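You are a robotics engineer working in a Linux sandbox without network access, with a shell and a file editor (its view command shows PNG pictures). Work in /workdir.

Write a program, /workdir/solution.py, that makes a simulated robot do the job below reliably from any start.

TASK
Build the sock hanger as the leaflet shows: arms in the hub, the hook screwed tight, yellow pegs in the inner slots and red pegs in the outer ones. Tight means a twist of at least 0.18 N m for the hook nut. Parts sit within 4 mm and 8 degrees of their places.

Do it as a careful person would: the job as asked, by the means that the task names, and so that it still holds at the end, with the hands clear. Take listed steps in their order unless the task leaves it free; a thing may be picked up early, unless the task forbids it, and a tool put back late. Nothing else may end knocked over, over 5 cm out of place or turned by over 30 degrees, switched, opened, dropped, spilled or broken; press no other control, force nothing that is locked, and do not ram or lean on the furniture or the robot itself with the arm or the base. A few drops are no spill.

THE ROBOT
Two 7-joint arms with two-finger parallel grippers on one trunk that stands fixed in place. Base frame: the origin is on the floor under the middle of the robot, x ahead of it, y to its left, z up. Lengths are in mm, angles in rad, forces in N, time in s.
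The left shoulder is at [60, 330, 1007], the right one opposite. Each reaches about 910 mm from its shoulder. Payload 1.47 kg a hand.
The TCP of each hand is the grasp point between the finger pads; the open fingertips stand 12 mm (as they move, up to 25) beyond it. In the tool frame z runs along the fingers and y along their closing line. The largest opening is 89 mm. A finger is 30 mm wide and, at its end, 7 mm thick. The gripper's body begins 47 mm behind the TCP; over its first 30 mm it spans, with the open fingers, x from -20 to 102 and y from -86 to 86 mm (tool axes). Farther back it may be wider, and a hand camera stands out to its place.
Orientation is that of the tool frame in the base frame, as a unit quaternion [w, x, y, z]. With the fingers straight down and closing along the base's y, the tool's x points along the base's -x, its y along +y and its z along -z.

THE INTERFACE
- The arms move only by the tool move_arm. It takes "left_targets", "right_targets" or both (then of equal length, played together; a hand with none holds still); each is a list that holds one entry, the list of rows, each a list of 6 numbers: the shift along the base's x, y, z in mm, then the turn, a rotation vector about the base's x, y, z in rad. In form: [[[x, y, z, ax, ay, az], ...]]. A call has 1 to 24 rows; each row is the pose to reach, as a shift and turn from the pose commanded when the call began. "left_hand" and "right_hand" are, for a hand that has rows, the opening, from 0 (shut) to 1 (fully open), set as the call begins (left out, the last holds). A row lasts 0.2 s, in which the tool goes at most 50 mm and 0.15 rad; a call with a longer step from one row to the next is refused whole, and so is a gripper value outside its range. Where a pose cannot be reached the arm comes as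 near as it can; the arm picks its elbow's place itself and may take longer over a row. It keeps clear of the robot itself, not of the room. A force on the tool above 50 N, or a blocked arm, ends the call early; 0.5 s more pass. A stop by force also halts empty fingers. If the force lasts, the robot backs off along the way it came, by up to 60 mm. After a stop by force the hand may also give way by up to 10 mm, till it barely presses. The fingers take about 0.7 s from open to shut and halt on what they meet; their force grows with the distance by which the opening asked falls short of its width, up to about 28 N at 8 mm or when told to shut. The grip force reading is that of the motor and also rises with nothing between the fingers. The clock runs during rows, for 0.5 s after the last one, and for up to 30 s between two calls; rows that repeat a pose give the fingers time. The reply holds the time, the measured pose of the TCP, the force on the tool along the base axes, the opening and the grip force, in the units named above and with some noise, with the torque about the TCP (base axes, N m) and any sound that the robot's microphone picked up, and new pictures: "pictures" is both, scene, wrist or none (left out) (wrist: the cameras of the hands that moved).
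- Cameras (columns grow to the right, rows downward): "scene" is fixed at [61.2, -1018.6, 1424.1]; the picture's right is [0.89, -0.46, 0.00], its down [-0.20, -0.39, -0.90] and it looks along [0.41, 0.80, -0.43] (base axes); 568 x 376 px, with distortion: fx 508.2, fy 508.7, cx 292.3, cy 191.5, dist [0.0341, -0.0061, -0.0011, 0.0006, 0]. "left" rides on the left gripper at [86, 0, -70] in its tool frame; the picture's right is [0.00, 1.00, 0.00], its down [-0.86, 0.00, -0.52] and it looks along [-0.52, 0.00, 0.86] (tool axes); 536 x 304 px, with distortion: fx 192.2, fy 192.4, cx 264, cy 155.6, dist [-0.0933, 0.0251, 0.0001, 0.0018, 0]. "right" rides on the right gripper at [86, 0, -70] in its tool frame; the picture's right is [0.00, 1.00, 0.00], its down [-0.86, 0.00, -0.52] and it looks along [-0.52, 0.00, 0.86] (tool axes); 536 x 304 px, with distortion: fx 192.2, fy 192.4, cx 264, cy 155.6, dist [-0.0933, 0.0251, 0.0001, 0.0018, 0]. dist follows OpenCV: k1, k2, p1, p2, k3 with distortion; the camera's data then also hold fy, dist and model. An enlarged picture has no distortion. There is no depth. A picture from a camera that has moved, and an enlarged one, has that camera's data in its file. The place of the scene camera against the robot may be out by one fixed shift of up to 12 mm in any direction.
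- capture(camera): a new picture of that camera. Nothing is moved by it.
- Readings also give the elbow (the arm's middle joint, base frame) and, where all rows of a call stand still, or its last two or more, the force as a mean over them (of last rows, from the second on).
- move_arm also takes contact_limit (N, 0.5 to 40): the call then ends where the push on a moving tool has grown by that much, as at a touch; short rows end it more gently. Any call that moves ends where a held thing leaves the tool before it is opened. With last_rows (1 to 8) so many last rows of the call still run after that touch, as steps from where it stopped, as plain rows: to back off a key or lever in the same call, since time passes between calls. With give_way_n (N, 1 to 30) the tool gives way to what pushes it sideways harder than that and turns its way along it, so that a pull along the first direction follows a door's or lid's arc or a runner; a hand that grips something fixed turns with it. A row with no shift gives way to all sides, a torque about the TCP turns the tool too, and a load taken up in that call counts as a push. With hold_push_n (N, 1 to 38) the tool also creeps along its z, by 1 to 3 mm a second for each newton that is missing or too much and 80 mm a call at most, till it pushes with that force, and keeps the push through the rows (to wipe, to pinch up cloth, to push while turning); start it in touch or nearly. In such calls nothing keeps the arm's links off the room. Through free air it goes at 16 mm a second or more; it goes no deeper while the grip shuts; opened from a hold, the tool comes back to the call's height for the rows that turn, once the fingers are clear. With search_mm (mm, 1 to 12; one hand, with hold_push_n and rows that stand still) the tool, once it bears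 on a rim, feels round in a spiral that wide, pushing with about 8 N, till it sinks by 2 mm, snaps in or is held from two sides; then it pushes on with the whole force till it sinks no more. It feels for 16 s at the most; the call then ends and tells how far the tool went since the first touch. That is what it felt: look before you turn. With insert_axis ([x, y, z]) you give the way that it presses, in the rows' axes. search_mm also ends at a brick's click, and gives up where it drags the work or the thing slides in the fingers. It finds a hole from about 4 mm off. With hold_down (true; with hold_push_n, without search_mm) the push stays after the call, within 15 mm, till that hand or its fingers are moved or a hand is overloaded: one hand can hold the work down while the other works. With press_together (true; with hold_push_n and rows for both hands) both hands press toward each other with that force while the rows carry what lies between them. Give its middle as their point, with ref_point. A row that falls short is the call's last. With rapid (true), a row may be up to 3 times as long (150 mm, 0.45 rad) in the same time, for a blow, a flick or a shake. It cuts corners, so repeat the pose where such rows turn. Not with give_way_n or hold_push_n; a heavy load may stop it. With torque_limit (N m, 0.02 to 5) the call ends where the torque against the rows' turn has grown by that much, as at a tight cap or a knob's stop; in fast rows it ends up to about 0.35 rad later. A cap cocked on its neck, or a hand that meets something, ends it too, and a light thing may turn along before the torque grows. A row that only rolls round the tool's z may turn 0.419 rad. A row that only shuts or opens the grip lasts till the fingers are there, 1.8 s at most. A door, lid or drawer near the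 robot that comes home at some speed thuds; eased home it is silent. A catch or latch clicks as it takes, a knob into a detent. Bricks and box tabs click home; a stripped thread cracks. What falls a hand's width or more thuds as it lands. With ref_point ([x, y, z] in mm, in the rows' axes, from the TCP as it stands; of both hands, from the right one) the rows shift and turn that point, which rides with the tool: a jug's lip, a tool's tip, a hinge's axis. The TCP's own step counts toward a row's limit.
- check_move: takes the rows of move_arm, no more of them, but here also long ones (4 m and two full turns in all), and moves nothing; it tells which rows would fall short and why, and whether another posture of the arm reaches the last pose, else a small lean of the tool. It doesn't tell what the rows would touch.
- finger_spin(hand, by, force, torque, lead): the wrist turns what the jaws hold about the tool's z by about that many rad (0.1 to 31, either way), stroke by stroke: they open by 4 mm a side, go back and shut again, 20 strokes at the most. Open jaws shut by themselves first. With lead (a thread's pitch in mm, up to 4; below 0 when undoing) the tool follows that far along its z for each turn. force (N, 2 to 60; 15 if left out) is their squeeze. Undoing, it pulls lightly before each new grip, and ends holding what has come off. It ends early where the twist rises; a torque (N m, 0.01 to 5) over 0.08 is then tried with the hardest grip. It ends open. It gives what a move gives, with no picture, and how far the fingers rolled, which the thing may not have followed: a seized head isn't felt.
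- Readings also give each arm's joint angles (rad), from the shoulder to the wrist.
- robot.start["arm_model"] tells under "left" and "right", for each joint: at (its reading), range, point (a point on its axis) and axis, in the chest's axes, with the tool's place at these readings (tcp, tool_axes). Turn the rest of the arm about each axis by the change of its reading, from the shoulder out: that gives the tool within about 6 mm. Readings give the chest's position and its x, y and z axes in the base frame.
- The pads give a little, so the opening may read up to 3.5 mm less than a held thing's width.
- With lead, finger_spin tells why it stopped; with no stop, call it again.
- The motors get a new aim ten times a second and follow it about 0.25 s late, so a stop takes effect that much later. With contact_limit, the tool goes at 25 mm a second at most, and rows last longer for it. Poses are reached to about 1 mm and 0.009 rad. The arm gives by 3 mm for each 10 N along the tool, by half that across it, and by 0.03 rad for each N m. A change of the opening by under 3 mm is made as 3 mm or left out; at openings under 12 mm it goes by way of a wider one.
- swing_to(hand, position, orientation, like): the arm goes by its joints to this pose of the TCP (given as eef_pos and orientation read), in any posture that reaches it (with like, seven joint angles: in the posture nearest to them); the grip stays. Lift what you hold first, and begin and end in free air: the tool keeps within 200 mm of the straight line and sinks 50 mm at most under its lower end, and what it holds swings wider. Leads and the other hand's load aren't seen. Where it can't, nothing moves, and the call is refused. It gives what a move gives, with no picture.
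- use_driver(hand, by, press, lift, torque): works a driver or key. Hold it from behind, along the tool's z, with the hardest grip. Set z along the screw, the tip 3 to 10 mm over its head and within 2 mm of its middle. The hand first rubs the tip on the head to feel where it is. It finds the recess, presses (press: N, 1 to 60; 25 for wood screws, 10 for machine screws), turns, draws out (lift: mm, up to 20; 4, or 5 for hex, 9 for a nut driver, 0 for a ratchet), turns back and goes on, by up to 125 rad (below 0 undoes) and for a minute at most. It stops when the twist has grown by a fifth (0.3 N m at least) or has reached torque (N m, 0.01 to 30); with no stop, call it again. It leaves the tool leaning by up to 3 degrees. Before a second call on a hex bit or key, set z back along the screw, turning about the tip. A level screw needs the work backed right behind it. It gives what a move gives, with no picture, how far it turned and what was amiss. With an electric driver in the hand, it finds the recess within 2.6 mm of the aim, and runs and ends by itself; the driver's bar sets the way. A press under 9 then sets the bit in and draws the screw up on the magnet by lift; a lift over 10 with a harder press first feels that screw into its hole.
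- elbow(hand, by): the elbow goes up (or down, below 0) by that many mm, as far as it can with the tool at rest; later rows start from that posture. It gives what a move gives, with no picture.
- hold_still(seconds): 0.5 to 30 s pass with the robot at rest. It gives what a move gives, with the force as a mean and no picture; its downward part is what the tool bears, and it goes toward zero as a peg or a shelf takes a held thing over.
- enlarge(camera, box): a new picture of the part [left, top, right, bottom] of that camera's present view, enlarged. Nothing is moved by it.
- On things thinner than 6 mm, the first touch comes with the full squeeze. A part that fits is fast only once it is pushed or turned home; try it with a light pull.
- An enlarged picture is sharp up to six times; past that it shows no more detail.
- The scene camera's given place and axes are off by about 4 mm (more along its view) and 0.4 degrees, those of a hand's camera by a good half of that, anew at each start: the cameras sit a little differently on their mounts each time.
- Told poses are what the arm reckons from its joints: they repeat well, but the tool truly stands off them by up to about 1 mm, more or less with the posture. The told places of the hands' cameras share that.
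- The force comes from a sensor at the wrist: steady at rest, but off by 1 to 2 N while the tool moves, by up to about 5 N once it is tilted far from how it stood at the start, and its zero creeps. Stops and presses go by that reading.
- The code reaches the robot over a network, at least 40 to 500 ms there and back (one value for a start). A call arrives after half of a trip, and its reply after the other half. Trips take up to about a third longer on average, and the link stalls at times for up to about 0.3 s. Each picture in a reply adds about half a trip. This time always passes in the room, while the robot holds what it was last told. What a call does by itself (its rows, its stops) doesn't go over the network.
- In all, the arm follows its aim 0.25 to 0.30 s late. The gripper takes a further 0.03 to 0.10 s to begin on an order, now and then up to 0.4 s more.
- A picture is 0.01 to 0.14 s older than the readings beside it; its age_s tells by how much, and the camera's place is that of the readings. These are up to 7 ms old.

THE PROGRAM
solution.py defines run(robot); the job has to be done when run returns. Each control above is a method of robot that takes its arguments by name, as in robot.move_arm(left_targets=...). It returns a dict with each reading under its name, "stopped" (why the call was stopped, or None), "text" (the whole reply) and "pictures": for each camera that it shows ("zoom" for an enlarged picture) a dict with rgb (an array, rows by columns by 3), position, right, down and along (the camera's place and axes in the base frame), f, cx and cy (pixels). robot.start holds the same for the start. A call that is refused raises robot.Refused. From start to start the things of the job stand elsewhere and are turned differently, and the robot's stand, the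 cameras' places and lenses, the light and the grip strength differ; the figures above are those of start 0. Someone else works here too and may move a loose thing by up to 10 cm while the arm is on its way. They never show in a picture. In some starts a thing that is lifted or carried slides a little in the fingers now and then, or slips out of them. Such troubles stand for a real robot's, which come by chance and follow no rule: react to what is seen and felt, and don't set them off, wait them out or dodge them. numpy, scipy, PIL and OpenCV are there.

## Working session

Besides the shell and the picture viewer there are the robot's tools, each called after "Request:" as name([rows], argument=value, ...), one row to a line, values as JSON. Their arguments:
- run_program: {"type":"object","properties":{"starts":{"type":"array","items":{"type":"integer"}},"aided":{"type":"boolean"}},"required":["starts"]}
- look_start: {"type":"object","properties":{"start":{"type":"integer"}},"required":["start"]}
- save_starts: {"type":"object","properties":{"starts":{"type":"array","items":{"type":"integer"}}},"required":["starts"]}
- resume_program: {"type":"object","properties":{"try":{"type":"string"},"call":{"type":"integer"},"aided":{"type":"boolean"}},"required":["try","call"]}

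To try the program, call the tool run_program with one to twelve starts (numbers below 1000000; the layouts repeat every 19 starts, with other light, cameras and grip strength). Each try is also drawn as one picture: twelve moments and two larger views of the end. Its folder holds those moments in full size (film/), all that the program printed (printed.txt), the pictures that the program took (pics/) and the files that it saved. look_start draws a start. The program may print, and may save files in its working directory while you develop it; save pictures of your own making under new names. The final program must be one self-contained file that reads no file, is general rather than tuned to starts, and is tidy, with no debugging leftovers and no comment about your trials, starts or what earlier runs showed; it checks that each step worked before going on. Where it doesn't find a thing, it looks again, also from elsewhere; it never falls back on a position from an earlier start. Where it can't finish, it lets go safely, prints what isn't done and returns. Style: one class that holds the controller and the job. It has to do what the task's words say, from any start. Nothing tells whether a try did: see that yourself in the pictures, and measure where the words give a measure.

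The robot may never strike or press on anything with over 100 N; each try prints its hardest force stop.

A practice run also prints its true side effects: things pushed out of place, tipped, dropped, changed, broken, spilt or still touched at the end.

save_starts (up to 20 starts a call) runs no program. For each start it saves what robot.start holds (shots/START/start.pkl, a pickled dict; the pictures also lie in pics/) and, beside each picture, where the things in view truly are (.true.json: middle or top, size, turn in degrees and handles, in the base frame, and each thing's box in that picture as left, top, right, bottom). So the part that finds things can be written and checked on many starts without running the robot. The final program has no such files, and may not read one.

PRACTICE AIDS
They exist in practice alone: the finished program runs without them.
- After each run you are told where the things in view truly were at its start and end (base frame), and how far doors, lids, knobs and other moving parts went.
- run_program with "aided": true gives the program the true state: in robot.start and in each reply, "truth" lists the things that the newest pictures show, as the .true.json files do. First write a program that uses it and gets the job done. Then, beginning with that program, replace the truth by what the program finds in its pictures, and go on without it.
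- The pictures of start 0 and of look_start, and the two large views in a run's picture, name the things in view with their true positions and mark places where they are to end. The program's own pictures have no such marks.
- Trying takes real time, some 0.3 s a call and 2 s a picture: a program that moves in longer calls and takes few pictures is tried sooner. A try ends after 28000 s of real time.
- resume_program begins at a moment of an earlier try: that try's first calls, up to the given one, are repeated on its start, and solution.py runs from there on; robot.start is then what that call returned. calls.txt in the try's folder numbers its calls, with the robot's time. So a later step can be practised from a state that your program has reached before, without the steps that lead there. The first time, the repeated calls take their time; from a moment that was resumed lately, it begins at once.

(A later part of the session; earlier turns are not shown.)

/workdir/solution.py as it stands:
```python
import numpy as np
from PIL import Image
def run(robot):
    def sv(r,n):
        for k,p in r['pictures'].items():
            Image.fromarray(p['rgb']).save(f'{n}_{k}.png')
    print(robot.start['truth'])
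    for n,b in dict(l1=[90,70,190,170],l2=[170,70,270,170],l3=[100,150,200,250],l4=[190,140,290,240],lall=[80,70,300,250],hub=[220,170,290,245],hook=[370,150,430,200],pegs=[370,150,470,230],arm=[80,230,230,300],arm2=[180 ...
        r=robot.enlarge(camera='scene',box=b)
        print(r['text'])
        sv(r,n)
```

View /tmp/m.png

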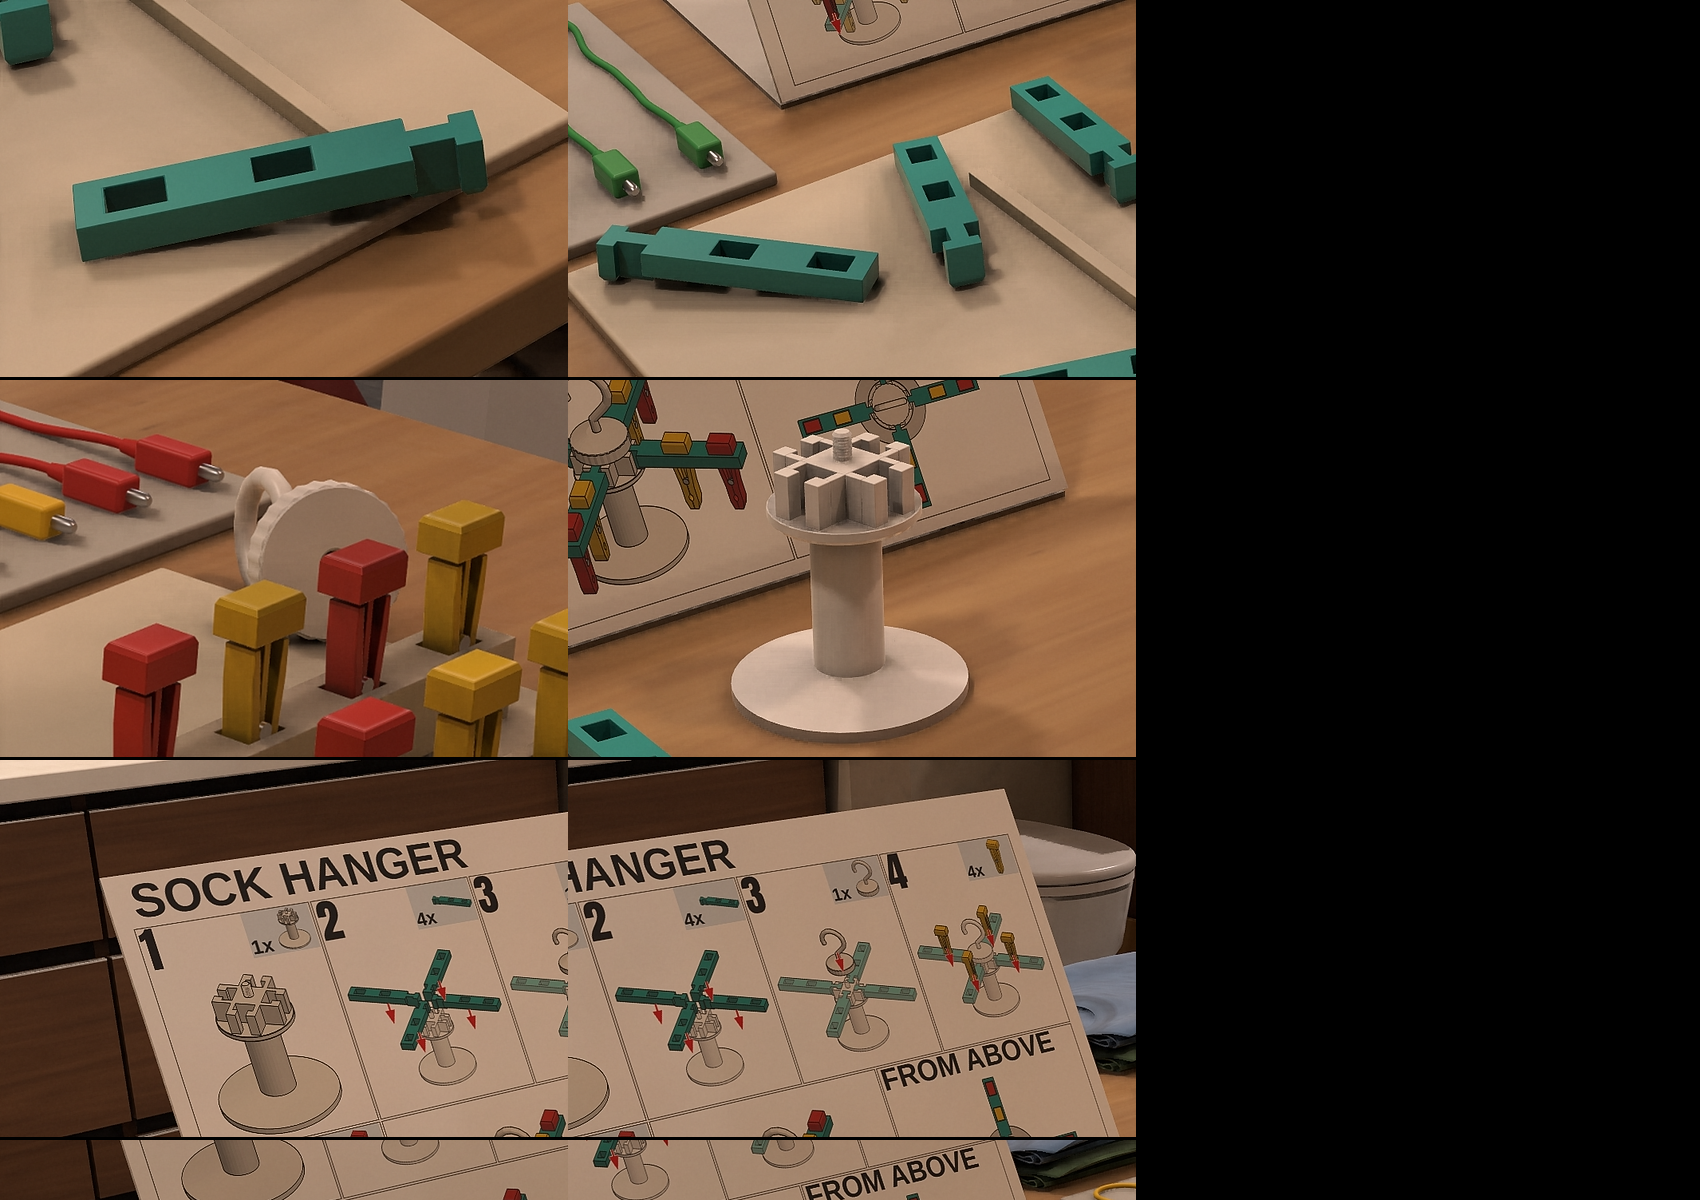

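View /workdir/runs/003_start10/film.png

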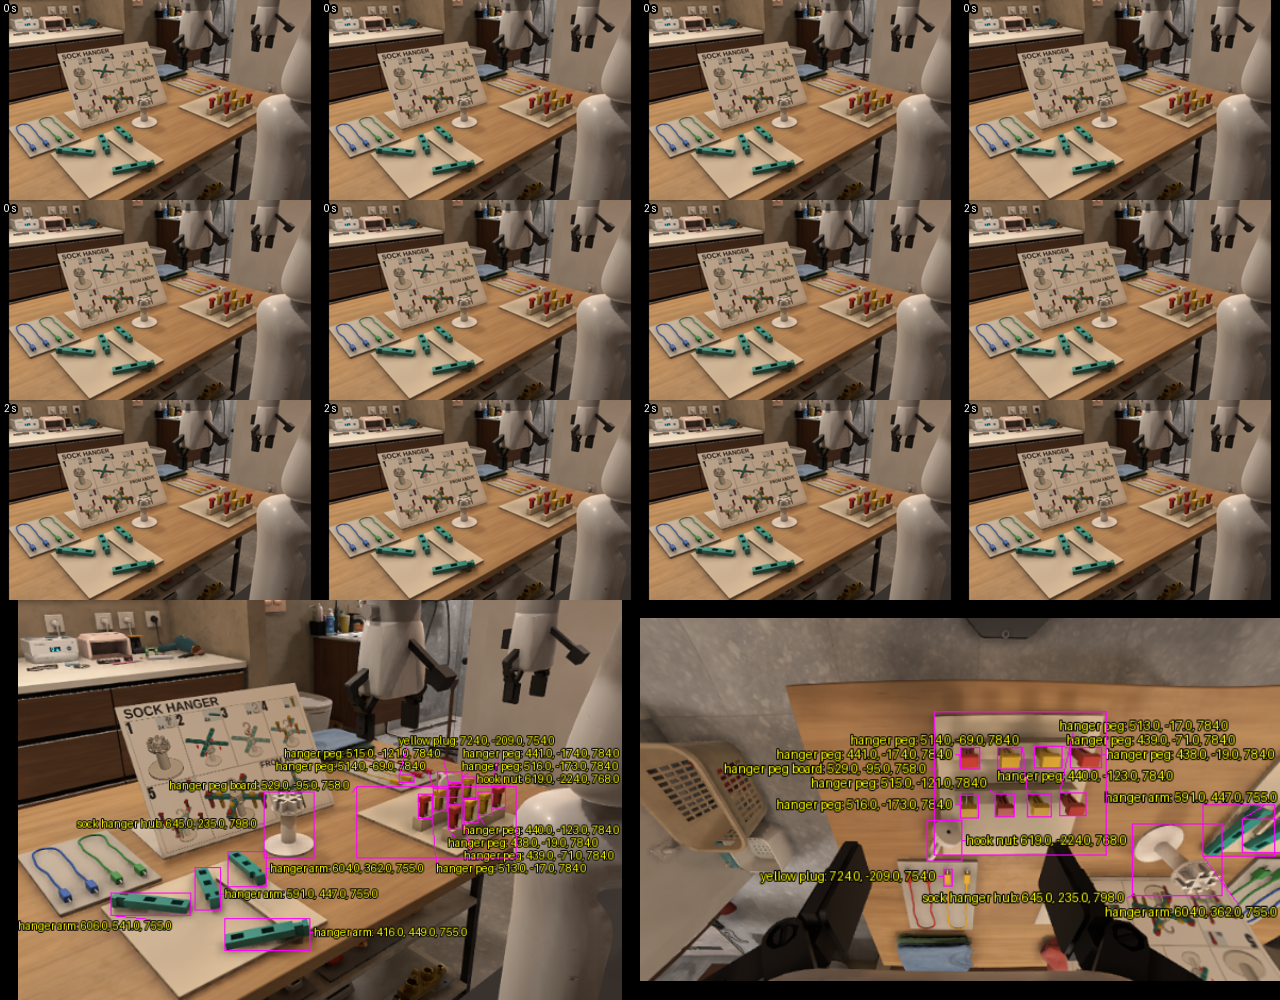

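```bash
mkdir -p /workdir/dev; cd /workdir; cat > dev/lib0.py <<'E'
import numpy as np, pickle, time
from PIL import Image
from scipy.spatial.transform import Rotation as Rot
np.set_printoptions(precision=2,suppress=True,linewidth=150)
R0=np.diag([-1.,1,-1])
def rz(a): return Rot.from_rotvec([0,0,a]).as_matrix()
def ry(a): return Rot.from_rotvec([0,a,0]).as_matrix()
def rx(a): return Rot.from_rotvec([a,0,0]).as_matrix()
class X:
    def __init__(s,robot):
        s.robot=robot; s.r=dict(robot.start); s.n=0
    def pose(s,h):
        q=s.r[h+'_orientation']; return np.array(s.r[h+'_eef_pos'],float),Rot.from_quat([q[1],q[2],q[3],q[0]]).as_matrix()
    def call(s,name,**k):
        r=getattr(s.robot,name)(**k); s.r.update(r); return r
    def go(s,h,p,R=None,step=40,grip=None,**k):
        p=np.array(p,float)
        while True:
            p0,Rc=s.pose(h)
            if R is None: R=Rc
            d=p-p0; w=Rot.from_matrix(R@Rc.T).as_rotvec()
            n=int(max(1,np.ceil(np.linalg.norm(d)/step),np.ceil(np.linalg.norm(w)/0.14)))
            rows=[list(np.r_[d,w]*(i+1)/n) for i in range(min(n,24))]
            a={h+'_targets':[rows]}
            if grip is not None: a[h+'_hand']=grip
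            r=s.call('move_arm',**a,**k)
            if n<=24 or r['stopped']: break
        p1,R1=s.pose(h)
        print('go',h,p,'err',p1-p,Rot.from_matrix(R1@R.T).as_rotvec()*1000,r['stopped'],'F',r.get(h+'_contact_force'),'q',r[h+'_joint angles'])
        return r
    def grip(s,h,g,n=5):
        r=s.call('move_arm',**{h+'_targets':[[[0]*6]*n],h+'_hand':g})
        print('grip',r[h+'_gripper_width'],r[h+'_grip_force'],r['stopped'])
        return r
    def proj(s,pic,P):
        d=np.array(P,float)-pic['position']; z=d@pic['along']; x=d@pic['right']/z; y=d@pic['down']/z
        k=pic.get('dist',np.zeros(5)); r2=x*x+y*y; f=1+k[0]*r2+k[1]*r2*r2
        return np.stack([pic['cx']+pic['f']*x*f,pic['cy']+pic['f']*y*f],-1),z
    def cam(s,h):
        p,R=s.pose(h); c=s.robot.start['pictures'][h]
        return dict(c,position=p+R@[86,0,-70],right=R@[0,1,0],down=R@[-0.8558,0,-0.5173],along=R@[-0.5173,0,0.8558])
    def zoom(s,h,P,rad,name):
        c=s.cam(h) if h!='scene' else s.robot.start['pictures'][h]
        uv,z=s.proj(c,P); a=rad*c['f']/z; H,W=c['rgb'].shape[:2]
        b=[max(0,uv[0]-a*W/H),max(0,uv[1]-a),min(W,uv[0]+a*W/H),min(H,uv[1]+a)]
        r=s.robot.enlarge(camera=h,box=[int(v) for v in b]); s.save(r['pictures']['zoom'],name,h); print(name,b,r['text'])
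        return r['pictures']['zoom']
    def shot(s,h,name):
        r=s.robot.capture(camera=h); s.save(r['pictures'][h],name,h); return r['pictures'][h]
    def save(s,p,name,h):
        Image.fromarray(p['rgb']).save(name+'.png'); q=dict(p)
        if h!='scene': q['tool']=s.pose(h)
        pickle.dump(q,open(name+'.pkl','wb'))
    def things(s,name): return [t for t in s.robot.start['truth'] if t['name']==name]
E
cat > dev/e1.py <<'E'
def run(robot):
    x=X(robot)
    hub=x.things('sock hanger hub')[0]; H=np.array(hub['centre']); top=np.r_[H[:2],845]
    x.go('left',top+[86,0,60],R0); 
    x.go('left',top+[86,0,60],R0); x.shot('left','hubw'); x.zoom('left',top,45,'hub_top')
    x.go('left',top+[0,0,60],R0); x.zoom('left',top,45,'hub_a')
    x.go('left',top+[-60,0,20],R0); x.zoom('left',top,45,'hub_b');x.zoom('left',top-[0,0,50],75,'hub_b2')
    x.go('left',top+[0,0,60],R0)
    x.go('left',top+[0,0,60],rz(-1.57)@R0); x.zoom('left',top,45,'hub_c')
    x.go('left',top+[0,0,100],R0)
    A=np.array([493,258,755.])
    x.go('left',A+[0,0,150],rz(np.radians(-97))@R0)
    Rr=rz(np.radians(-97))
    x.go('left',A+Rr@[86,0,60],Rr@R0); x.zoom('left',A,40,'arm_top')
    x.go('left',A+Rr@[0,0,60],Rr@R0); x.zoom('left',A,40,'arm_a')
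    x.go('left',A+[0,0,200],R0)
    N=np.array([724,-219,765.])
    x.go('right',N+[-100,0,140],R0); x.zoom('right',N,45,'nut_a')
    x.go('right',N+[30,0,100],R0); x.zoom('right',N,45,'nut_b')
    P=np.array([465,-267,800.])
    x.go('right',P+[86,0,100],R0); x.zoom('right',P,45,'peg_top')
    x.go('right',P+[-70,0,30],R0); x.zoom('right',P,45,'peg_a');x.shot('right','pegw')
    x.go('right',P+[-70,0,100],R0)
    x.grip('right',0.0); x.shot('right','shut'); x.zoom('right',x.pose('right')[0],30,'shutz')
    print(x.r['text'])
E
cat > mk.sh <<'E'
#!/bin/bash
cd /workdir; cat "$@" > solution.py
E
chmod +x mk.sh; ./mk.sh dev/lib0.py dev/e1.py
cat > dev/mont.py <<'E'
import sys
from PIL import Image, ImageDraw
# usage: mont.py cols scale files...
cols=int(sys.argv[1]); sc=float(sys.argv[2]); fs=sys.argv[3:]
ims=[Image.open(f).convert('RGB') for f in fs]
w=int(max(i.width for i in ims)*sc);h=int(max(i.height for i in ims)*sc)
W=Image.new('RGB',(w*cols,h*((len(ims)+cols-1)//cols)))
for k,(f,i) in enumerate(zip(fs,ims)):
    i=i.resize((int(i.width*sc),int(i.height*sc)),Image.LANCZOS); ImageDraw.Draw(i).text((3,3),f.split('/')[-1],fill=(255,255,0))
    W.paste(i,((k%cols)*w,(k//cols)*h))
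W.save('/tmp/m.png')
E
```

```text
(no output)
```

Request:
run_program(starts=[0], aided=true)

```text
start 0: the program ran to its end; ended at 41 s after 32 calls; force stops 0; side effects: none; picture: runs/004_start0/film.png
truly, at the start (base frame, mm): sock hanger hub middle [621.0, 136.0, 798.0], turned -176.0 degrees; hanger arm middle [493.0, 258.0, 750.0], turned 173.0 degrees; hanger peg middle [465.0, -267.0, 784.0], turned -88.0 degrees; hanger peg middle [462.0, -163.0, 784.0], turned -88.0 degrees; hanger arm middle [630.0, 477.0, 755.0], turned -97.0 degrees; hanger peg middle [542.0, -316.0, 784.0], turned -88.0 degrees; hanger peg middle [467.0, -319.0, 784.0], turned -88.0 degrees; hanger arm middle [575.0, 388.0, 758.0], turned -86.0 degrees; hanger peg middle [538.0, -212.0, 784.0], turned -88.0 degrees; hanger peg middle [540.0, -264.0, 784.0], turned -88.0 degrees; hanger arm middle [735.0, 337.0, 754.0], turned 97.0 degrees; hanger peg middle [464.0, -215.0, 784.0], turned -88.0 degrees; hanger peg middle [537.0, -160.0, 784.0], turned -88.0 degrees; hook nut middle [724.0, -219.0, 765.0], turned -89.0 degrees; hanger peg board middle [554.0, -238.0, 758.0], turned -88.0 degrees
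truly, at the end (base frame, mm): sock hanger hub middle [621.0, 136.0, 798.0], turned -176.0 degrees; hanger arm middle [493.0, 258.0, 750.0], turned 173.0 degrees; hanger peg middle [465.0, -267.0, 784.0], turned -88.0 degrees; hanger peg middle [462.0, -163.0, 784.0], turned -88.0 degrees; hanger arm middle [630.0, 477.0, 755.0], turned -97.0 degrees; hanger peg middle [542.0, -316.0, 784.0], turned -88.0 degrees; hanger peg middle [467.0, -319.0, 784.0], turned -88.0 degrees; hanger arm middle [575.0, 388.0, 758.0], turned -86.0 degrees; hanger peg middle [538.0, -212.0, 784.0], turned -88.0 degrees; hanger peg middle [540.0, -264.0, 784.0], turned -88.0 degrees; hanger arm middle [735.0, 337.0, 754.0], turned 97.0 degrees; hanger peg middle [464.0, -215.0, 784.0], turned -88.0 degrees; hanger peg middle [537.0, -160.0, 784.0], turned -88.0 degrees; hook nut middle [724.0, -219.0, 765.0], turned -89.0 degrees; hanger peg board middle [554.0, -238.0, 758.0], turned -88.0 degrees; hanger arm board middle [565.0, 389.0, 748.0], turned -86.0 degrees
8, -2.019]
go right [ 624. -219.  905.] err [ 0.3  0.5 -0.4] [0. 2. 0.] None F [0.3, -0.4, -0.1] q [2.517, -0.675, -2.08, 1.655, -0.627, 1.194, -2.557]
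nut_a [np.float64(208.2821487289041), np.float64(159.5623984721474), np.float64(319.0221854312508), np.float64(222.3701804824336)] 4.74 times; it has an f, cx and cy of its own
go right [ 754. -219.  865.] err [ 0.5 -1.1  1.8] [0. 0. 0.] None F [0.1, 0.1, -0.7] q [2.983, -1.154, -2.264, 0.756, -0.785, 1.464, -2.74]
nut_b [np.float64(178.4218600733522), np.float64(61.363627561753084), np.float64(351.97197427073075), np.float64(159.79503561399767)] 2.98 times; it has an f, cx and cy of its own
go right [ 551. -267.  900.] err [ 0.2  0.8 -1.4] [ 0.  2. -2.] None F [-0.1, -0.4, -0.3] q [2.119, -0.457, -1.869, 2.028, -0.513, 1.033, -2.642]
peg_top [np.float64(157.16519014354247), 0, np.float64(368.3269309982018), np.float64(102.87411576701193)] 2.35 times; it has an f, cx and cy of its own
go right [ 395. -267.  830.] err [-0.7 -0.1  0.1] [-2. -8.  2.] None F [-0.2, -0.4, -0.5] q [1.309, -0.44, -1.171, 2.658, -0.614, 0.757, -2.498]
peg_a [np.float64(172.75326270505212), np.float64(195.98725356534055), np.float64(355.2909027832729), np.float64(299.51606435597324)] 2.69 times; it has an f, cx and cy of its own
go right [ 395. -267.  900.] err [ 0.1 -0.5 -0.1] [ 6. -2.  2.] None F [-0.1, -0.1, -0.4] q [1.197, -0.614, -0.963, 2.564, -0.578, 1.037, -2.492]
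grip 0.0 22.3 None
shutz [np.float64(166.61520874752495), np.float64(168.40638454579448), np.float64(361.38479125247494), np.float64(278.87271492173625)] 2.60 times; it has an f, cx and cy of its own
clock: 40.0
left_eef_pos: [492.6, 257.7, 955.4]
left_orientation: [-0.001, 0.001, 1.0, 0.004]
left_contact_force: [0.0, -0.2, -0.1]
left_mean force: [-0.24, 0.0, -0.04]
left_wrist_torque: [0.01, -0.02, -0.01]
left_gripper_width: 88.8
left_grip_force: 0.2
left_joint angles: [-0.925, 1.7, 2.178, 2.035, -1.405, 2.178, -2.023]
left_elbow: [272.0, 539.0, 999.2]
right_eef_pos: [395.0, -267.4, 900.1]
right_orientation: [0.0, -0.001, 1.0, 0.002]
right_contact_force: [-0.1, -0.1, -0.2]
right_mean force: [-0.14, -0.01, -0.32]
right_wrist_torque: [0.02, 0.0, 0.0]
right_gripper_width: 0.0
right_grip_force: 22.3
right_joint angles: [1.199, -0.613, -0.963, 2.562, -0.576, 1.04, -2.494]
right_elbow: [48.0, -480.0, 1264.0]
right joints allow a turn about the tool's z of: [6.109, -0.873]
chest position: [0.1, -0.1, 1007.1]
chest axes: [[1.0, 0.0, 0.0], [0.0, 1.0, 0.0], [0.0, 0.0, 1.0]]
```

```bash
cd /workdir/runs/004_start0; grep -E '^go|^grip' printed.txt; python3 ../../dev/mont.py 3 1.1 hubw.png hub_top.png hub_a.png hub_b.png hub_b2.png hub_c.png arm_top.png arm_a.png nut_a.png nut_b.png peg_top.png peg_a.png pegw.png shut.png shutz.png; cat pics/002_zoom.json
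```

```text
go left [707. 136. 905.] err [0.3 0.2 0. ] [-2.  4.  0.] None F [0.2, -0.3, 0.1] q [0.304, 0.817, -0.023, 1.026, 0.019, 1.302, -2.861]
go left [707. 136. 905.] err [-0.2  0.1 -0.3] [0. 0. 0.] None F [-0.1, 0.1, 0.0] q [0.304, 0.812, -0.024, 1.037, 0.019, 1.295, -2.859]
go left [621. 136. 905.] err [ 0.7 -0.9  0.4] [0. 2. 0.] None F [-0.1, -0.1, -0.1] q [0.38, 0.471, -0.056, 1.587, 0.03, 1.084, -2.826]
go left [561. 136. 865.] err [-0.5 -0.2 -0.9] [0. 2. 0.] None F [-0.2, -0.1, 0.1] q [0.403, 0.337, -0.037, 1.915, 0.016, 0.892, -2.784]
go left [621. 136. 905.] err [ 0.   0.5 -0.4] [ 4. -8. -2.] None F [-0.3, 0.3, -0.3] q [0.365, 0.463, -0.037, 1.606, 0.012, 1.068, -2.817]
go left [621. 136. 905.] err [-0.1  0.   0.6] [ -1.44  -4.32 656.13] None F [0.1, 0.0, -0.2] q [-0.52, 1.497, 1.876, 1.499, -1.522, 1.878, -3.06]
go left [621. 136. 945.] err [0.  0.4 0.1] [ 0. -4. -4.] None F [0.1, -0.2, -0.1] q [-0.494, 1.421, 1.901, 1.431, -1.464, 1.915, -2.164]
go left [493. 258. 905.] err [ 51.7 -47.3  14.8] [  0.35   5.76 686.93] None F [0.0, 0.1, -0.4] q [-0.73, 1.773, 2.14, 1.88, -1.6, 2.171, -3.063]
go left [482.52 172.64 815.  ] err [ 62.18  37.76 105.1 ] [  1.88   7.11 689.65] None F [-0.3, -0.2, -0.1] q [-0.73, 1.77, 2.14, 1.878, -1.6, 2.171, -3.063]
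go left [493. 258. 815.] err [ 51.7 -47.7 105. ] [  1.88   7.11 689.65] None F [0.1, -0.2, -0.2] q [-0.73, 1.772, 2.14, 1.878, -1.6, 2.171, -3.063]
go left [493. 258. 955.] err [-1.2 -0.3  0.6] [6. 0. 0.] None F [0.1, -0.3, 0.0] q [-0.927, 1.702, 2.18, 2.039, -1.405, 2.178, -2.019]
go right [ 624. -219.  905.] err [ 0.3  0.5 -0.4] [0. 2. 0.] None F [0.3, -0.4, -0.1] q [2.517, -0.675, -2.08, 1.655, -0.627, 1.194, -2.557]
go right [ 754. -219.  865.] err [ 0.5 -1.1  1.8] [0. 0. 0.] None F [0.1, 0.1, -0.7] q [2.983, -1.154, -2.264, 0.756, -0.785, 1.464, -2.74]
go right [ 551. -267.  900.] err [ 0.2  0.8 -1.4] [ 0.  2. -2.] None F [-0.1, -0.4, -0.3] q [2.119, -0.457, -1.869, 2.028, -0.513, 1.033, -2.642]
go right [ 395. -267.  830.] err [-0.7 -0.1  0.1] [-2. -8.  2.] None F [-0.2, -0.4, -0.5] q [1.309, -0.44, -1.171, 2.658, -0.614, 0.757, -2.498]
go right [ 395. -267.  900.] err [ 0.1 -0.5 -0.1] [ 6. -2.  2.] None F [-0.1, -0.1, -0.4] q [1.197, -0.614, -0.963, 2.564, -0.578, 1.037, -2.492]
grip 0.0 22.3 Nonecat: pics/002_zoom.json: No such file or directory
```

View /tmp/m.png

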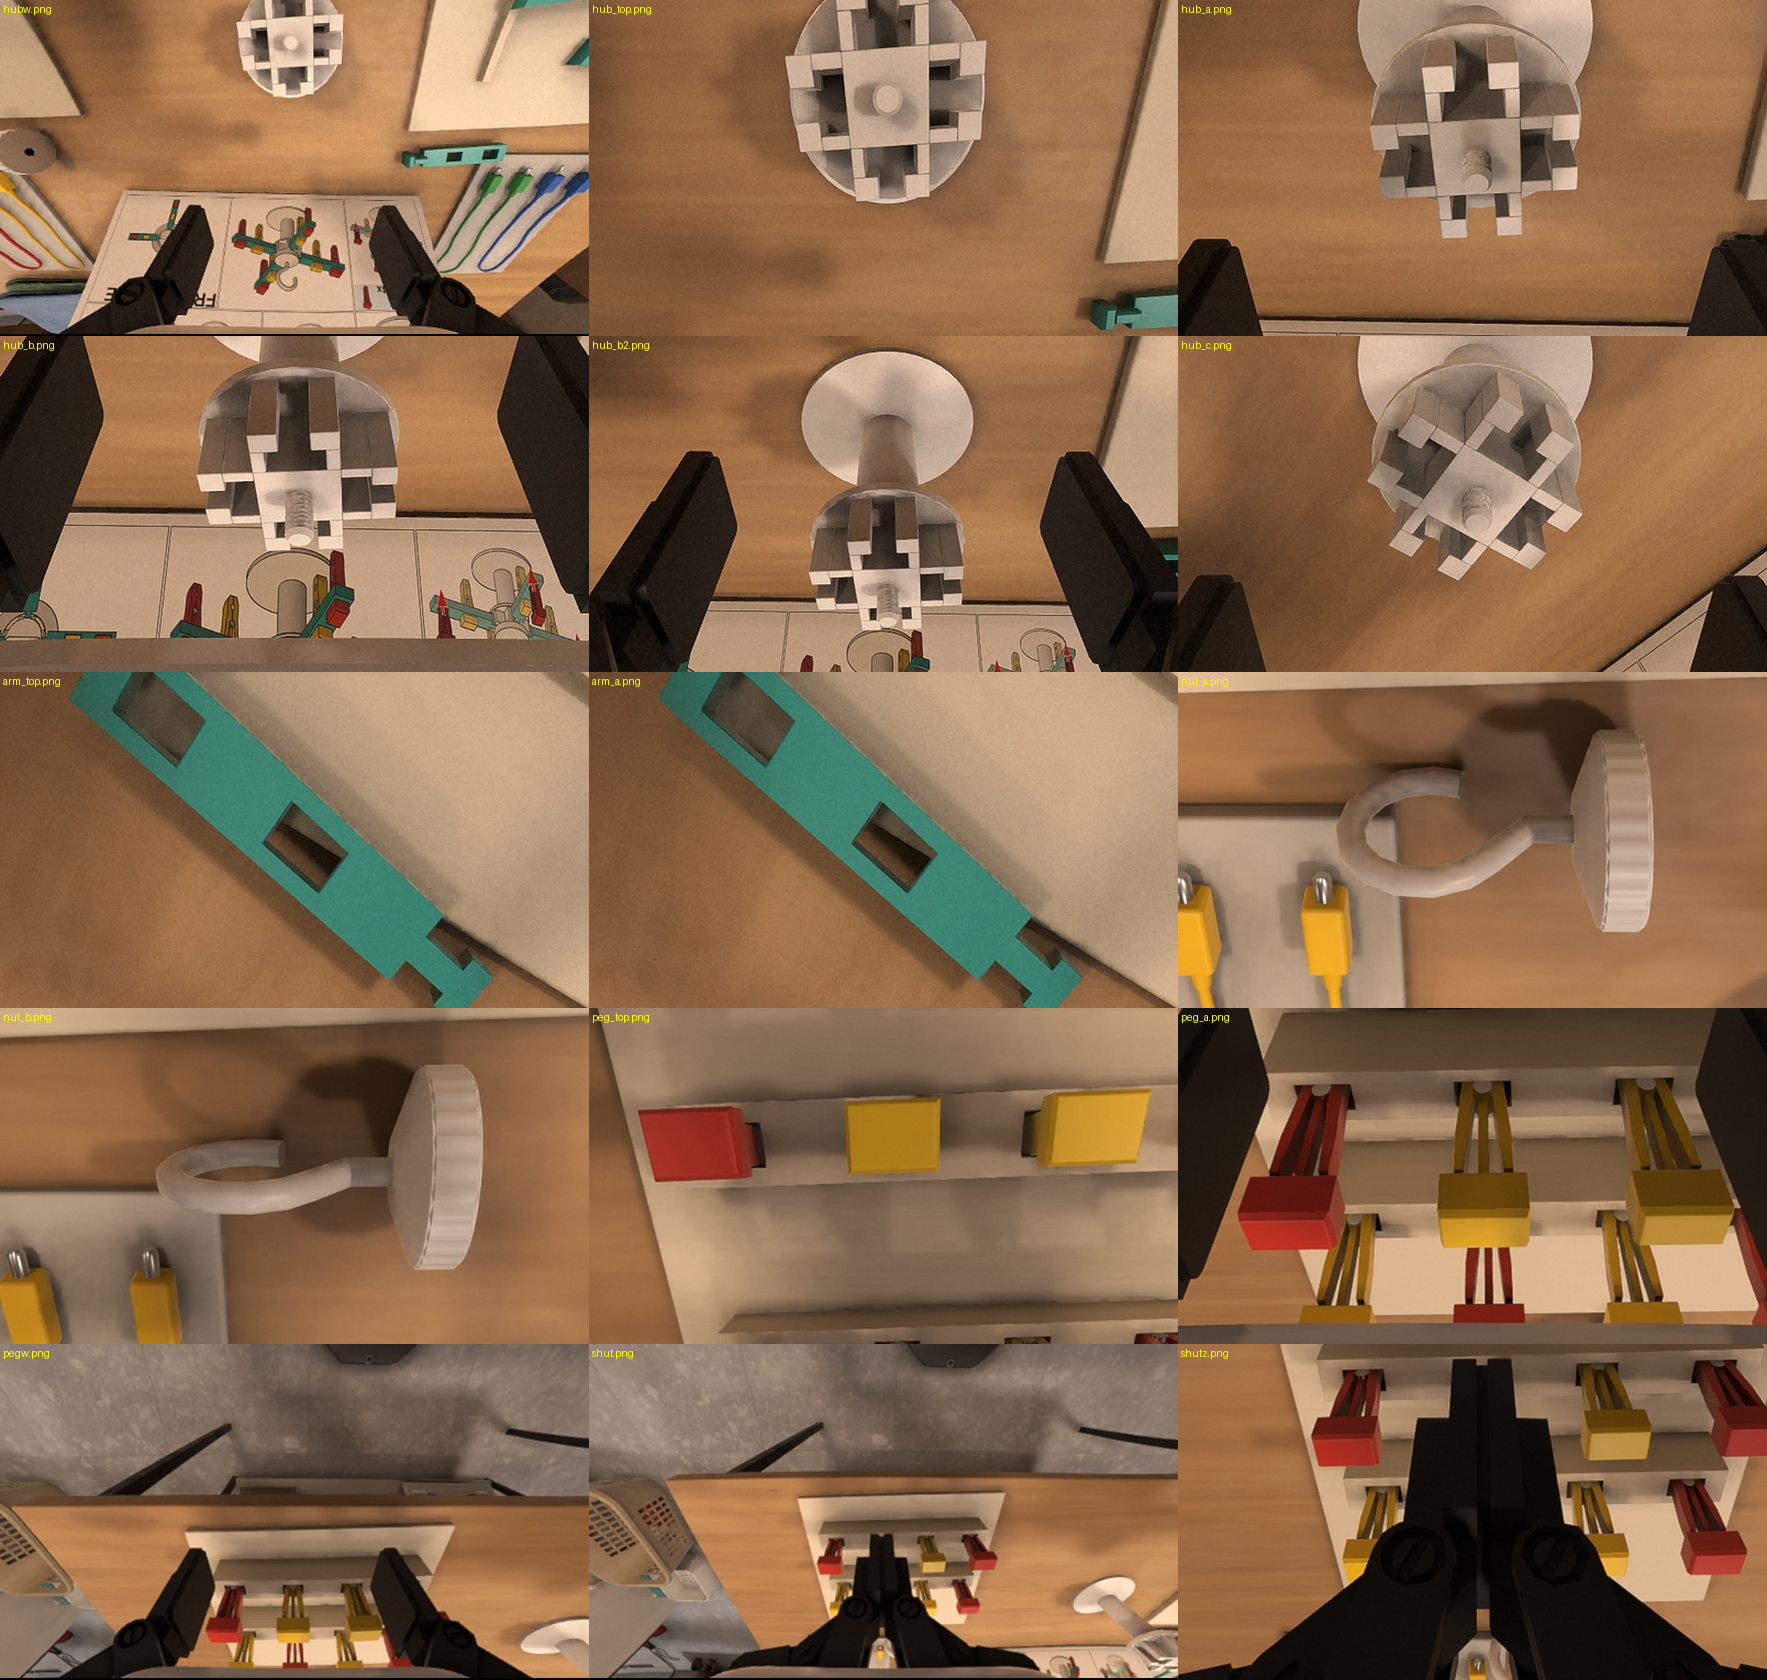

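```bash
cd /workdir; ls runs/004_start0/pics | head -12; cat runs/004_start0/pics/003_zoom.json; echo; cat runs/004_start0/calls.txt | head -8 | cut -c1-300; cat > dev/kin.py <<'E'
class Kin:
    def __init__(s,start,h):
        m=start['arm_model'][h]; C=np.array(start['chest axes']).T; c=np.array(start['chest position'])
        s.at=np.array(m['at']); s.lo,s.hi=np.array(m['range']).T
        s.pt=np.array(m['point'])@C.T+c; s.ax=np.array(m['axis'])@C.T; s.ax/=np.linalg.norm(s.ax,axis=1)[:,None]
        s.tcp=C@m['tcp']+c; s.R=Rot.from_matrix(C@np.array(m['tool_axes']).T).as_matrix()
        s.K=np.array([np.cross(np.eye(3),a) for a in s.ax]); s.K2=s.K@s.K
    def fk(s,q):
        d=np.asarray(q)-s.at; E=np.eye(3)+np.sin(d)[:,None,None]*s.K+(1-np.cos(d))[:,None,None]*s.K2
        R=np.eye(3);t=np.zeros(3);P=np.zeros((7,3));A=np.zeros((7,3))
        for i in range(7):
            P[i]=R@s.pt[i]+t;A[i]=R@s.ax[i]; R=R@E[i]; t=P[i]-R@s.pt[i]
        return R@s.tcp+t,R@s.R,P,A
    def ik(s,p,R,q,it=60):
        q=np.array(q,float)
        for k in range(it):
            p0,Rc,P,A=s.fk(q); e=np.r_[(p-p0)/300,Rot.from_matrix(R@Rc.T).as_rotvec()]
            J=np.r_[np.cross(A,p0-P).T/300,A.T]
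            Ji=J.T@np.linalg.inv(J@J.T+1e-3*np.eye(6))
            g=np.zeros(7);g[2]=-q[2]*0.5
            dq=Ji@e+(np.eye(7)-Ji@J)@g*(k<it-10); dq*=min(1,0.4/np.abs(dq).max())
            q=np.clip(q+dq,s.lo+.05,s.hi-.05)
        return q,np.linalg.norm(e)*300
E
cat > /tmp/t.py <<'E'
exec(open('dev/lib0.py').read());exec(open('dev/kin.py').read())
st=pickle.load(open('shots/0/start.pkl','rb'))
for h in('left','right'):
    k=Kin(st,h); p,R,P,A=k.fk(np.zeros(7)); print(h,p,R,P,A,sep='\n')
k=Kin(st,'left'); print(k.fk([-0.925, 1.7, 2.178, 2.035, -1.405, 2.178, -2.023])[:2])
print(k.fk([0.304, 0.817, -0.023, 1.026, 0.019, 1.302, -2.861])[:2])
k=Kin(st,'right'); print(k.fk([2.983, -1.154, -2.264, 0.756, -0.785, 1.464, -2.74])[:2])
for i in range(19):
    st=pickle.load(open(f'shots/{i}/start.pkl','rb')); print(st['left_joint angles'],st['right_joint angles'],st['left_orientation'])
E
python3 /tmp/t.py
```

```text
000_left.json
000_left.png
000_right.json
000_right.png
000_scene.json
000_scene.png
003_left.json
003_left.png
004_zoom.json
004_zoom.png
007_zoom.json
007_zoom.png

1 2.6 s move_arm
2 3.6 s move_arm
3 3.8 s capture
4 4.2 s enlarge
5 6.5 s move_arm
6 6.8 s enlarge
7 8.9 s move_arm
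8 9.1 s enlarge
left
[ -40.83  329.92 1889.49]
[[-1. -0.  0.]
 [ 0. -1. -0.]
 [ 0. -0.  1.]]
[[  60.17  329.89 1007.1 ]
 [  60.17  329.89 1007.1 ]
 [  60.19  329.85 1300.13]
 [ 112.65  329.91 1300.11]
 [  35.17  329.88 1642.65]
 [  35.17  329.88 1642.65]
 [ -40.81  329.92 1739.69]]
[[ 0.  0. -1.]
 [ 0.  1.  0.]
 [-0. -0. -1.]
 [ 0.  1. -0.]
 [-0. -0. -1.]
 [ 0.  1.  0.]
 [-0.  0. -1.]]
right
[ -40.97 -330.13 1889.34]
[[-1. -0. -0.]
 [ 0. -1. -0.]
 [-0. -0.  1.]]
[[  60.03 -330.11 1007.1 ]
 [  60.03 -330.11 1007.1 ]
 [  60.03 -330.15 1300.08]
 [ 112.5  -330.23 1300.09]
 [  34.99 -330.17 1642.56]
 [  34.99 -330.17 1642.56]
 [ -40.99 -330.12 1739.54]]
[[ 0.  0.  1.]
 [ 0.  1.  0.]
 [-0. -0.  1.]
 [ 0.  1.  0.]
 [-0. -0.  1.]
 [ 0.  1.  0.]
 [-0. -0.  1.]]
(array([492.96, 257.54, 955.23]), array([[-1.  ,  0.  , -0.  ],
       [ 0.  ,  1.  ,  0.01],
       [ 0.  ,  0.01, -1.  ]]))
(array([707.04, 135.48, 904.88]), array([[-1.,  0., -0.],
       [ 0.,  1., -0.],
       [ 0., -0., -1.]]))
(array([ 754.65, -220.35,  866.33]), array([[-1.,  0., -0.],
       [ 0.,  1.,  0.],
       [ 0.,  0., -1.]]))
[0.579, -0.19, 0.094, 1.874, 0.017, 1.457, -2.473] [1.299, -0.761, -0.684, 2.07, -0.456, 1.693, -2.436] [0.0, 0.0, 1.0, 0.0]
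[0.864, -0.623, -0.468, 2.143, -0.267, 1.567, -2.67] [0.63, -0.175, 0.061, 1.936, 0.01, 1.381, -2.452] [0.0, 0.002, 1.0, 0.0]
[0.641, -0.19, 0.044, 1.988, 0.009, 1.342, -2.459] [-1.068, -0.396, 0.794, 2.012, 0.283, 1.421, 2.784] [0.001, 0.0, 1.0, -0.001]
[0.688, -0.272, -0.248, 2.054, -0.068, 1.354, -2.677] [1.414, -0.527, -0.803, 2.025, -0.372, 1.504, -2.433] [0.0, 0.0, 1.0, 0.0]
[0.672, -0.316, -0.253, 2.046, -0.079, 1.403, -2.697] [1.114, -0.646, -0.435, 2.101, -0.258, 1.639, -2.402] [0.0, 0.0, 1.0, 0.0]
[0.853, -0.25, -0.176, 1.873, -0.044, 1.515, -2.456] [1.433, -0.768, -0.817, 1.948, -0.536, 1.749, -2.466] [0.001, 0.001, 1.0, 0.0]
[0.485, -0.03, 0.08, 1.899, 0.002, 1.272, -2.576] [1.295, -0.777, -0.682, 2.084, -0.461, 1.693, -2.435] [0.0, 0.0, 1.0, 0.0]
[0.204, 0.229, 0.354, 1.361, -0.077, 1.569, -2.59] [-1.162, -0.347, 0.916, 2.086, 0.286, 1.285, 2.782] [-0.002, -0.002, 1.0, 0.0]
[0.503, -0.045, 0.052, 1.923, 0.003, 1.264, -2.588] [1.326, -0.682, -0.777, 2.206, -0.461, 1.473, -2.416] [0.0, 0.0, 1.0, 0.0]
[0.569, -0.134, 0.138, 1.817, 0.019, 1.459, -2.438] [-1.058, -0.62, 0.71, 2.19, 0.391, 1.456, 2.648] [0.0, 0.0, 1.0, 0.0]
[0.658, -0.401, -0.29, 2.238, -0.115, 1.292, -2.719] [1.414, -0.513, -0.862, 2.182, -0.393, 1.33, -2.423] [0.0, -0.001, 1.0, -0.001]
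[1.061, -0.379, -0.38, 2.054, -0.14, 1.442, -2.419] [1.377, -0.62, -0.824, 2.199, -0.447, 1.41, -2.407] [0.0, 0.0, 1.0, 0.0]
[0.702, -0.213, -0.23, 2.044, -0.052, 1.306, -2.651] [1.457, -0.483, -0.864, 2.087, -0.368, 1.393, -2.421] [0.001, 0.0, 1.0, 0.001]
[1.473, -0.599, -0.866, 2.126, -0.447, 1.445, -2.379] [1.473, -0.326, -0.909, 2.101, -0.269, 1.255, -2.463] [0.001, 0.0, 1.0, 0.0]
[1.028, -0.36, -0.545, 2.07, -0.19, 1.386, -2.592] [0.822, -0.302, -0.169, 1.957, -0.051, 1.482, -2.477] [0.002, 0.0, 1.0, 0.001]
[1.066, -0.48, -0.401, 2.079, -0.18, 1.511, -2.423] [1.004, -0.433, -0.346, 2.033, -0.143, 1.518, -2.447] [-0.001, -0.001, 1.0, 0.0]
[0.503, -0.065, 0.042, 1.88, 0.003, 1.325, -2.597] [1.107, -0.506, -0.873, 2.082, -0.386, 1.414, -2.779] [0.0, 0.0, 1.0, 0.0]
[-1.166, -0.274, 0.218, 2.094, 0.061, 1.316, 2.171] [1.033, -0.197, -0.508, 1.969, -0.098, 1.346, -2.587] [0.0, 0.0, 1.0, 0.0]
[1.23, -0.513, -0.836, 2.122, -0.38, 1.395, -2.609] [1.456, -0.312, -0.871, 2.021, -0.244, 1.332, -2.475] [0.0, 0.0, 1.0, 0.0]cat: runs/004_start0/pics/003_zoom.json: No such file or directory
```

```bash
cd /workdir; grep -ho '"name": "sock hanger leaf[^}]*}' shots/*/pics/*.true.json; grep -ho '"name": "hanger arm board[^}]*}' shots/*/pics/*.true.json | head -2; grep -ho '"name": "[^"]*"' shots/*/pics/*.true.json | sort | uniq -c
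cat >> dev/kin.py <<'E'
def tool_at(target,az,tilt,dist,spin=0):
    R=rz(np.radians(az))@ry(np.radians(-tilt))@R0@rz(np.radians(spin))
    ax=R@[-0.5173,0,0.8558]
    return np.array(target)-ax*dist-R@[86,0,-70],R
def swing(x,h,p,R):
    k=Kin(x.robot.start,h); d=np.array(p)-k.pt[0]; az=np.arctan2(d[1],d[0])*(-1 if h=='left' else 1)
    best=None
    for q7 in(-2.2,0,2.2):
        q,e=k.ik(np.array(p,float),R,[az,0.3,0,1.6,0,1.2,q7])
        if best is None or e<best[1]-0.1: best=(q,e)
    q=best[0]; Q=Rot.from_matrix(R).as_quat()
    try:
        r=x.call('swing_to',hand=h,position=[float(v) for v in p],orientation=[Q[3],Q[0],Q[1],Q[2]],like=[float(v) for v in q])
    except x.robot.Refused as ex:
        print('refused',ex,best); return None
    p1,R1=x.pose(h)
    print('swing',h,np.array(p),'err',p1-p,Rot.from_matrix(R1@R.T).as_rotvec()*1000,r['stopped'],'want',q,round(best[1],1),'q',r[h+'_joint angles'],r['clock'])
    return r
E
cat > dev/e2.py <<'E'
def run(robot):
    x=X(robot)
    hub=x.things('sock hanger hub')[0]; H=np.array(hub['centre']); top=np.r_[H[:2],840]
    x.go('right',[350,-400,1100],R0)
    n=0
    for az,tilt,dist in((0,0,130),(-60,0,130),(90,0,130),(180,0,130),(250,0,130),(180,-31,150),(90,-31,150),(0,-31,150)):
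        p,R=tool_at(top,az,tilt,dist)
        x.go('left',x.pose('left')[0]+[0,0,50])
        if swing(x,'left',p+[0,0,60],R):
            x.go('left',p,R); x.zoom('left',top,42,f'hub{n}'); n+=1
    x.go('left',x.pose('left')[0]+[0,0,100])
    r=robot.check_move(left_targets=[[[0,0,50,0,0,0],[500,0,50,0,0,0],[0,0,50,0,0,0],[0,0,50,0,0,3],[0,0,50,0,0,-3]]]); print(r)
    for i,t in enumerate(x.things('hanger arm')):
        A=np.array(t['centre']); 
        for j,(az,tilt,dist) in enumerate(((90,-31,130),(-90,-10,130),(90,0,130))):
            p,R=tool_at(A,t['yaw']+az,tilt,dist)
            x.go('left',x.pose('left')[0]+[0,0,100])
            if swing(x,'left',p+[0,0,100],R):
                x.go('left',p,R); x.zoom('left',A,40,f'arm{i}{j}')
E
./mk.sh dev/lib0.py dev/kin.py dev/e2.py
```

```text
"name": "sock hanger leaflet", "centre": [740.0, 220.0, 873.0], "size": [420.0, 193.0, 265.0], "yaw": -90.0, "tilt": 0, "foot_top_z": [740.0, 1005.0], "box": [173, 178, 374, 297]}
"name": "sock hanger leaflet", "centre": [740.0, 220.0, 873.0], "size": [420.0, 193.0, 265.0], "yaw": -90.0, "tilt": 0, "foot_top_z": [740.0, 1005.0], "box": [297, 181, 504, 311]}
"name": "sock hanger leaflet", "centre": [740.0, 220.0, 873.0], "size": [420.0, 193.0, 265.0], "yaw": -90.0, "tilt": 0, "foot_top_z": [740.0, 1005.0], "box": [68, 85, 265, 254]}
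"name": "sock hanger leaflet", "centre": [740.0, 115.0, 873.0], "size": [420.0, 193.0, 265.0], "yaw": -87.0, "tilt": 0, "foot_top_z": [740.0, 1005.0], "box": [146, 174, 334, 289]}
"name": "sock hanger leaflet", "centre": [740.0, 115.0, 873.0], "size": [420.0, 193.0, 265.0], "yaw": -87.0, "tilt": 0, "foot_top_z": [740.0, 1005.0], "box": [294, 186, 482, 311]}
"name": "sock hanger leaflet", "centre": [740.0, 115.0, 873.0], "size": [420.0, 193.0, 265.0], "yaw": -87.0, "tilt": 0, "foot_top_z": [740.0, 1005.0], "box": [391, 33, 587, 270]}
"name": "sock hanger leaflet", "centre": [845.0, 113.0, 873.0], "size": [420.0, 193.0, 265.0], "yaw": -91.0, "tilt": 0, "foot_top_z": [740.0, 1005.0], "box": [177, 207, 372, 301]}
"name": "sock hanger leaflet", "centre": [845.0, 113.0, 873.0], "size": [420.0, 193.0, 265.0], "yaw": -91.0, "tilt": 0, "foot_top_z": [740.0, 1005.0], "box": [303, 213, 494, 317]}
"name": "sock hanger leaflet", "centre": [845.0, 113.0, 873.0], "size": [420.0, 193.0, 265.0], "yaw": -91.0, "tilt": 0, "foot_top_z": [740.0, 1005.0], "box": [91, 86, 233, 232]}
"name": "hanger arm board", "centre": [569.0, 591.0, 748.0], "size": [250.0, 270.0, 16.0], "yaw": -95.0, "tilt": 0, "foot_top_z": [740.0, 756.0], "box": [189, 149, 299, 233]}
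"name": "hanger arm board", "centre": [569.0, 591.0, 748.0], "size": [250.0, 270.0, 16.0], "yaw": -95.0, "tilt": 0, "foot_top_z": [740.0, 756.0], "box": [472, 111, 543, 190]}
      9 "name": "hanger arm board"
    228 "name": "hanger arm"
     57 "name": "hanger peg board"
    456 "name": "hanger peg"
     57 "name": "hook nut"
     12 "name": "red plug"
     57 "name": "sock hanger hub"
      9 "name": "sock hanger leaflet"
     12 "name": "yellow plug"
```

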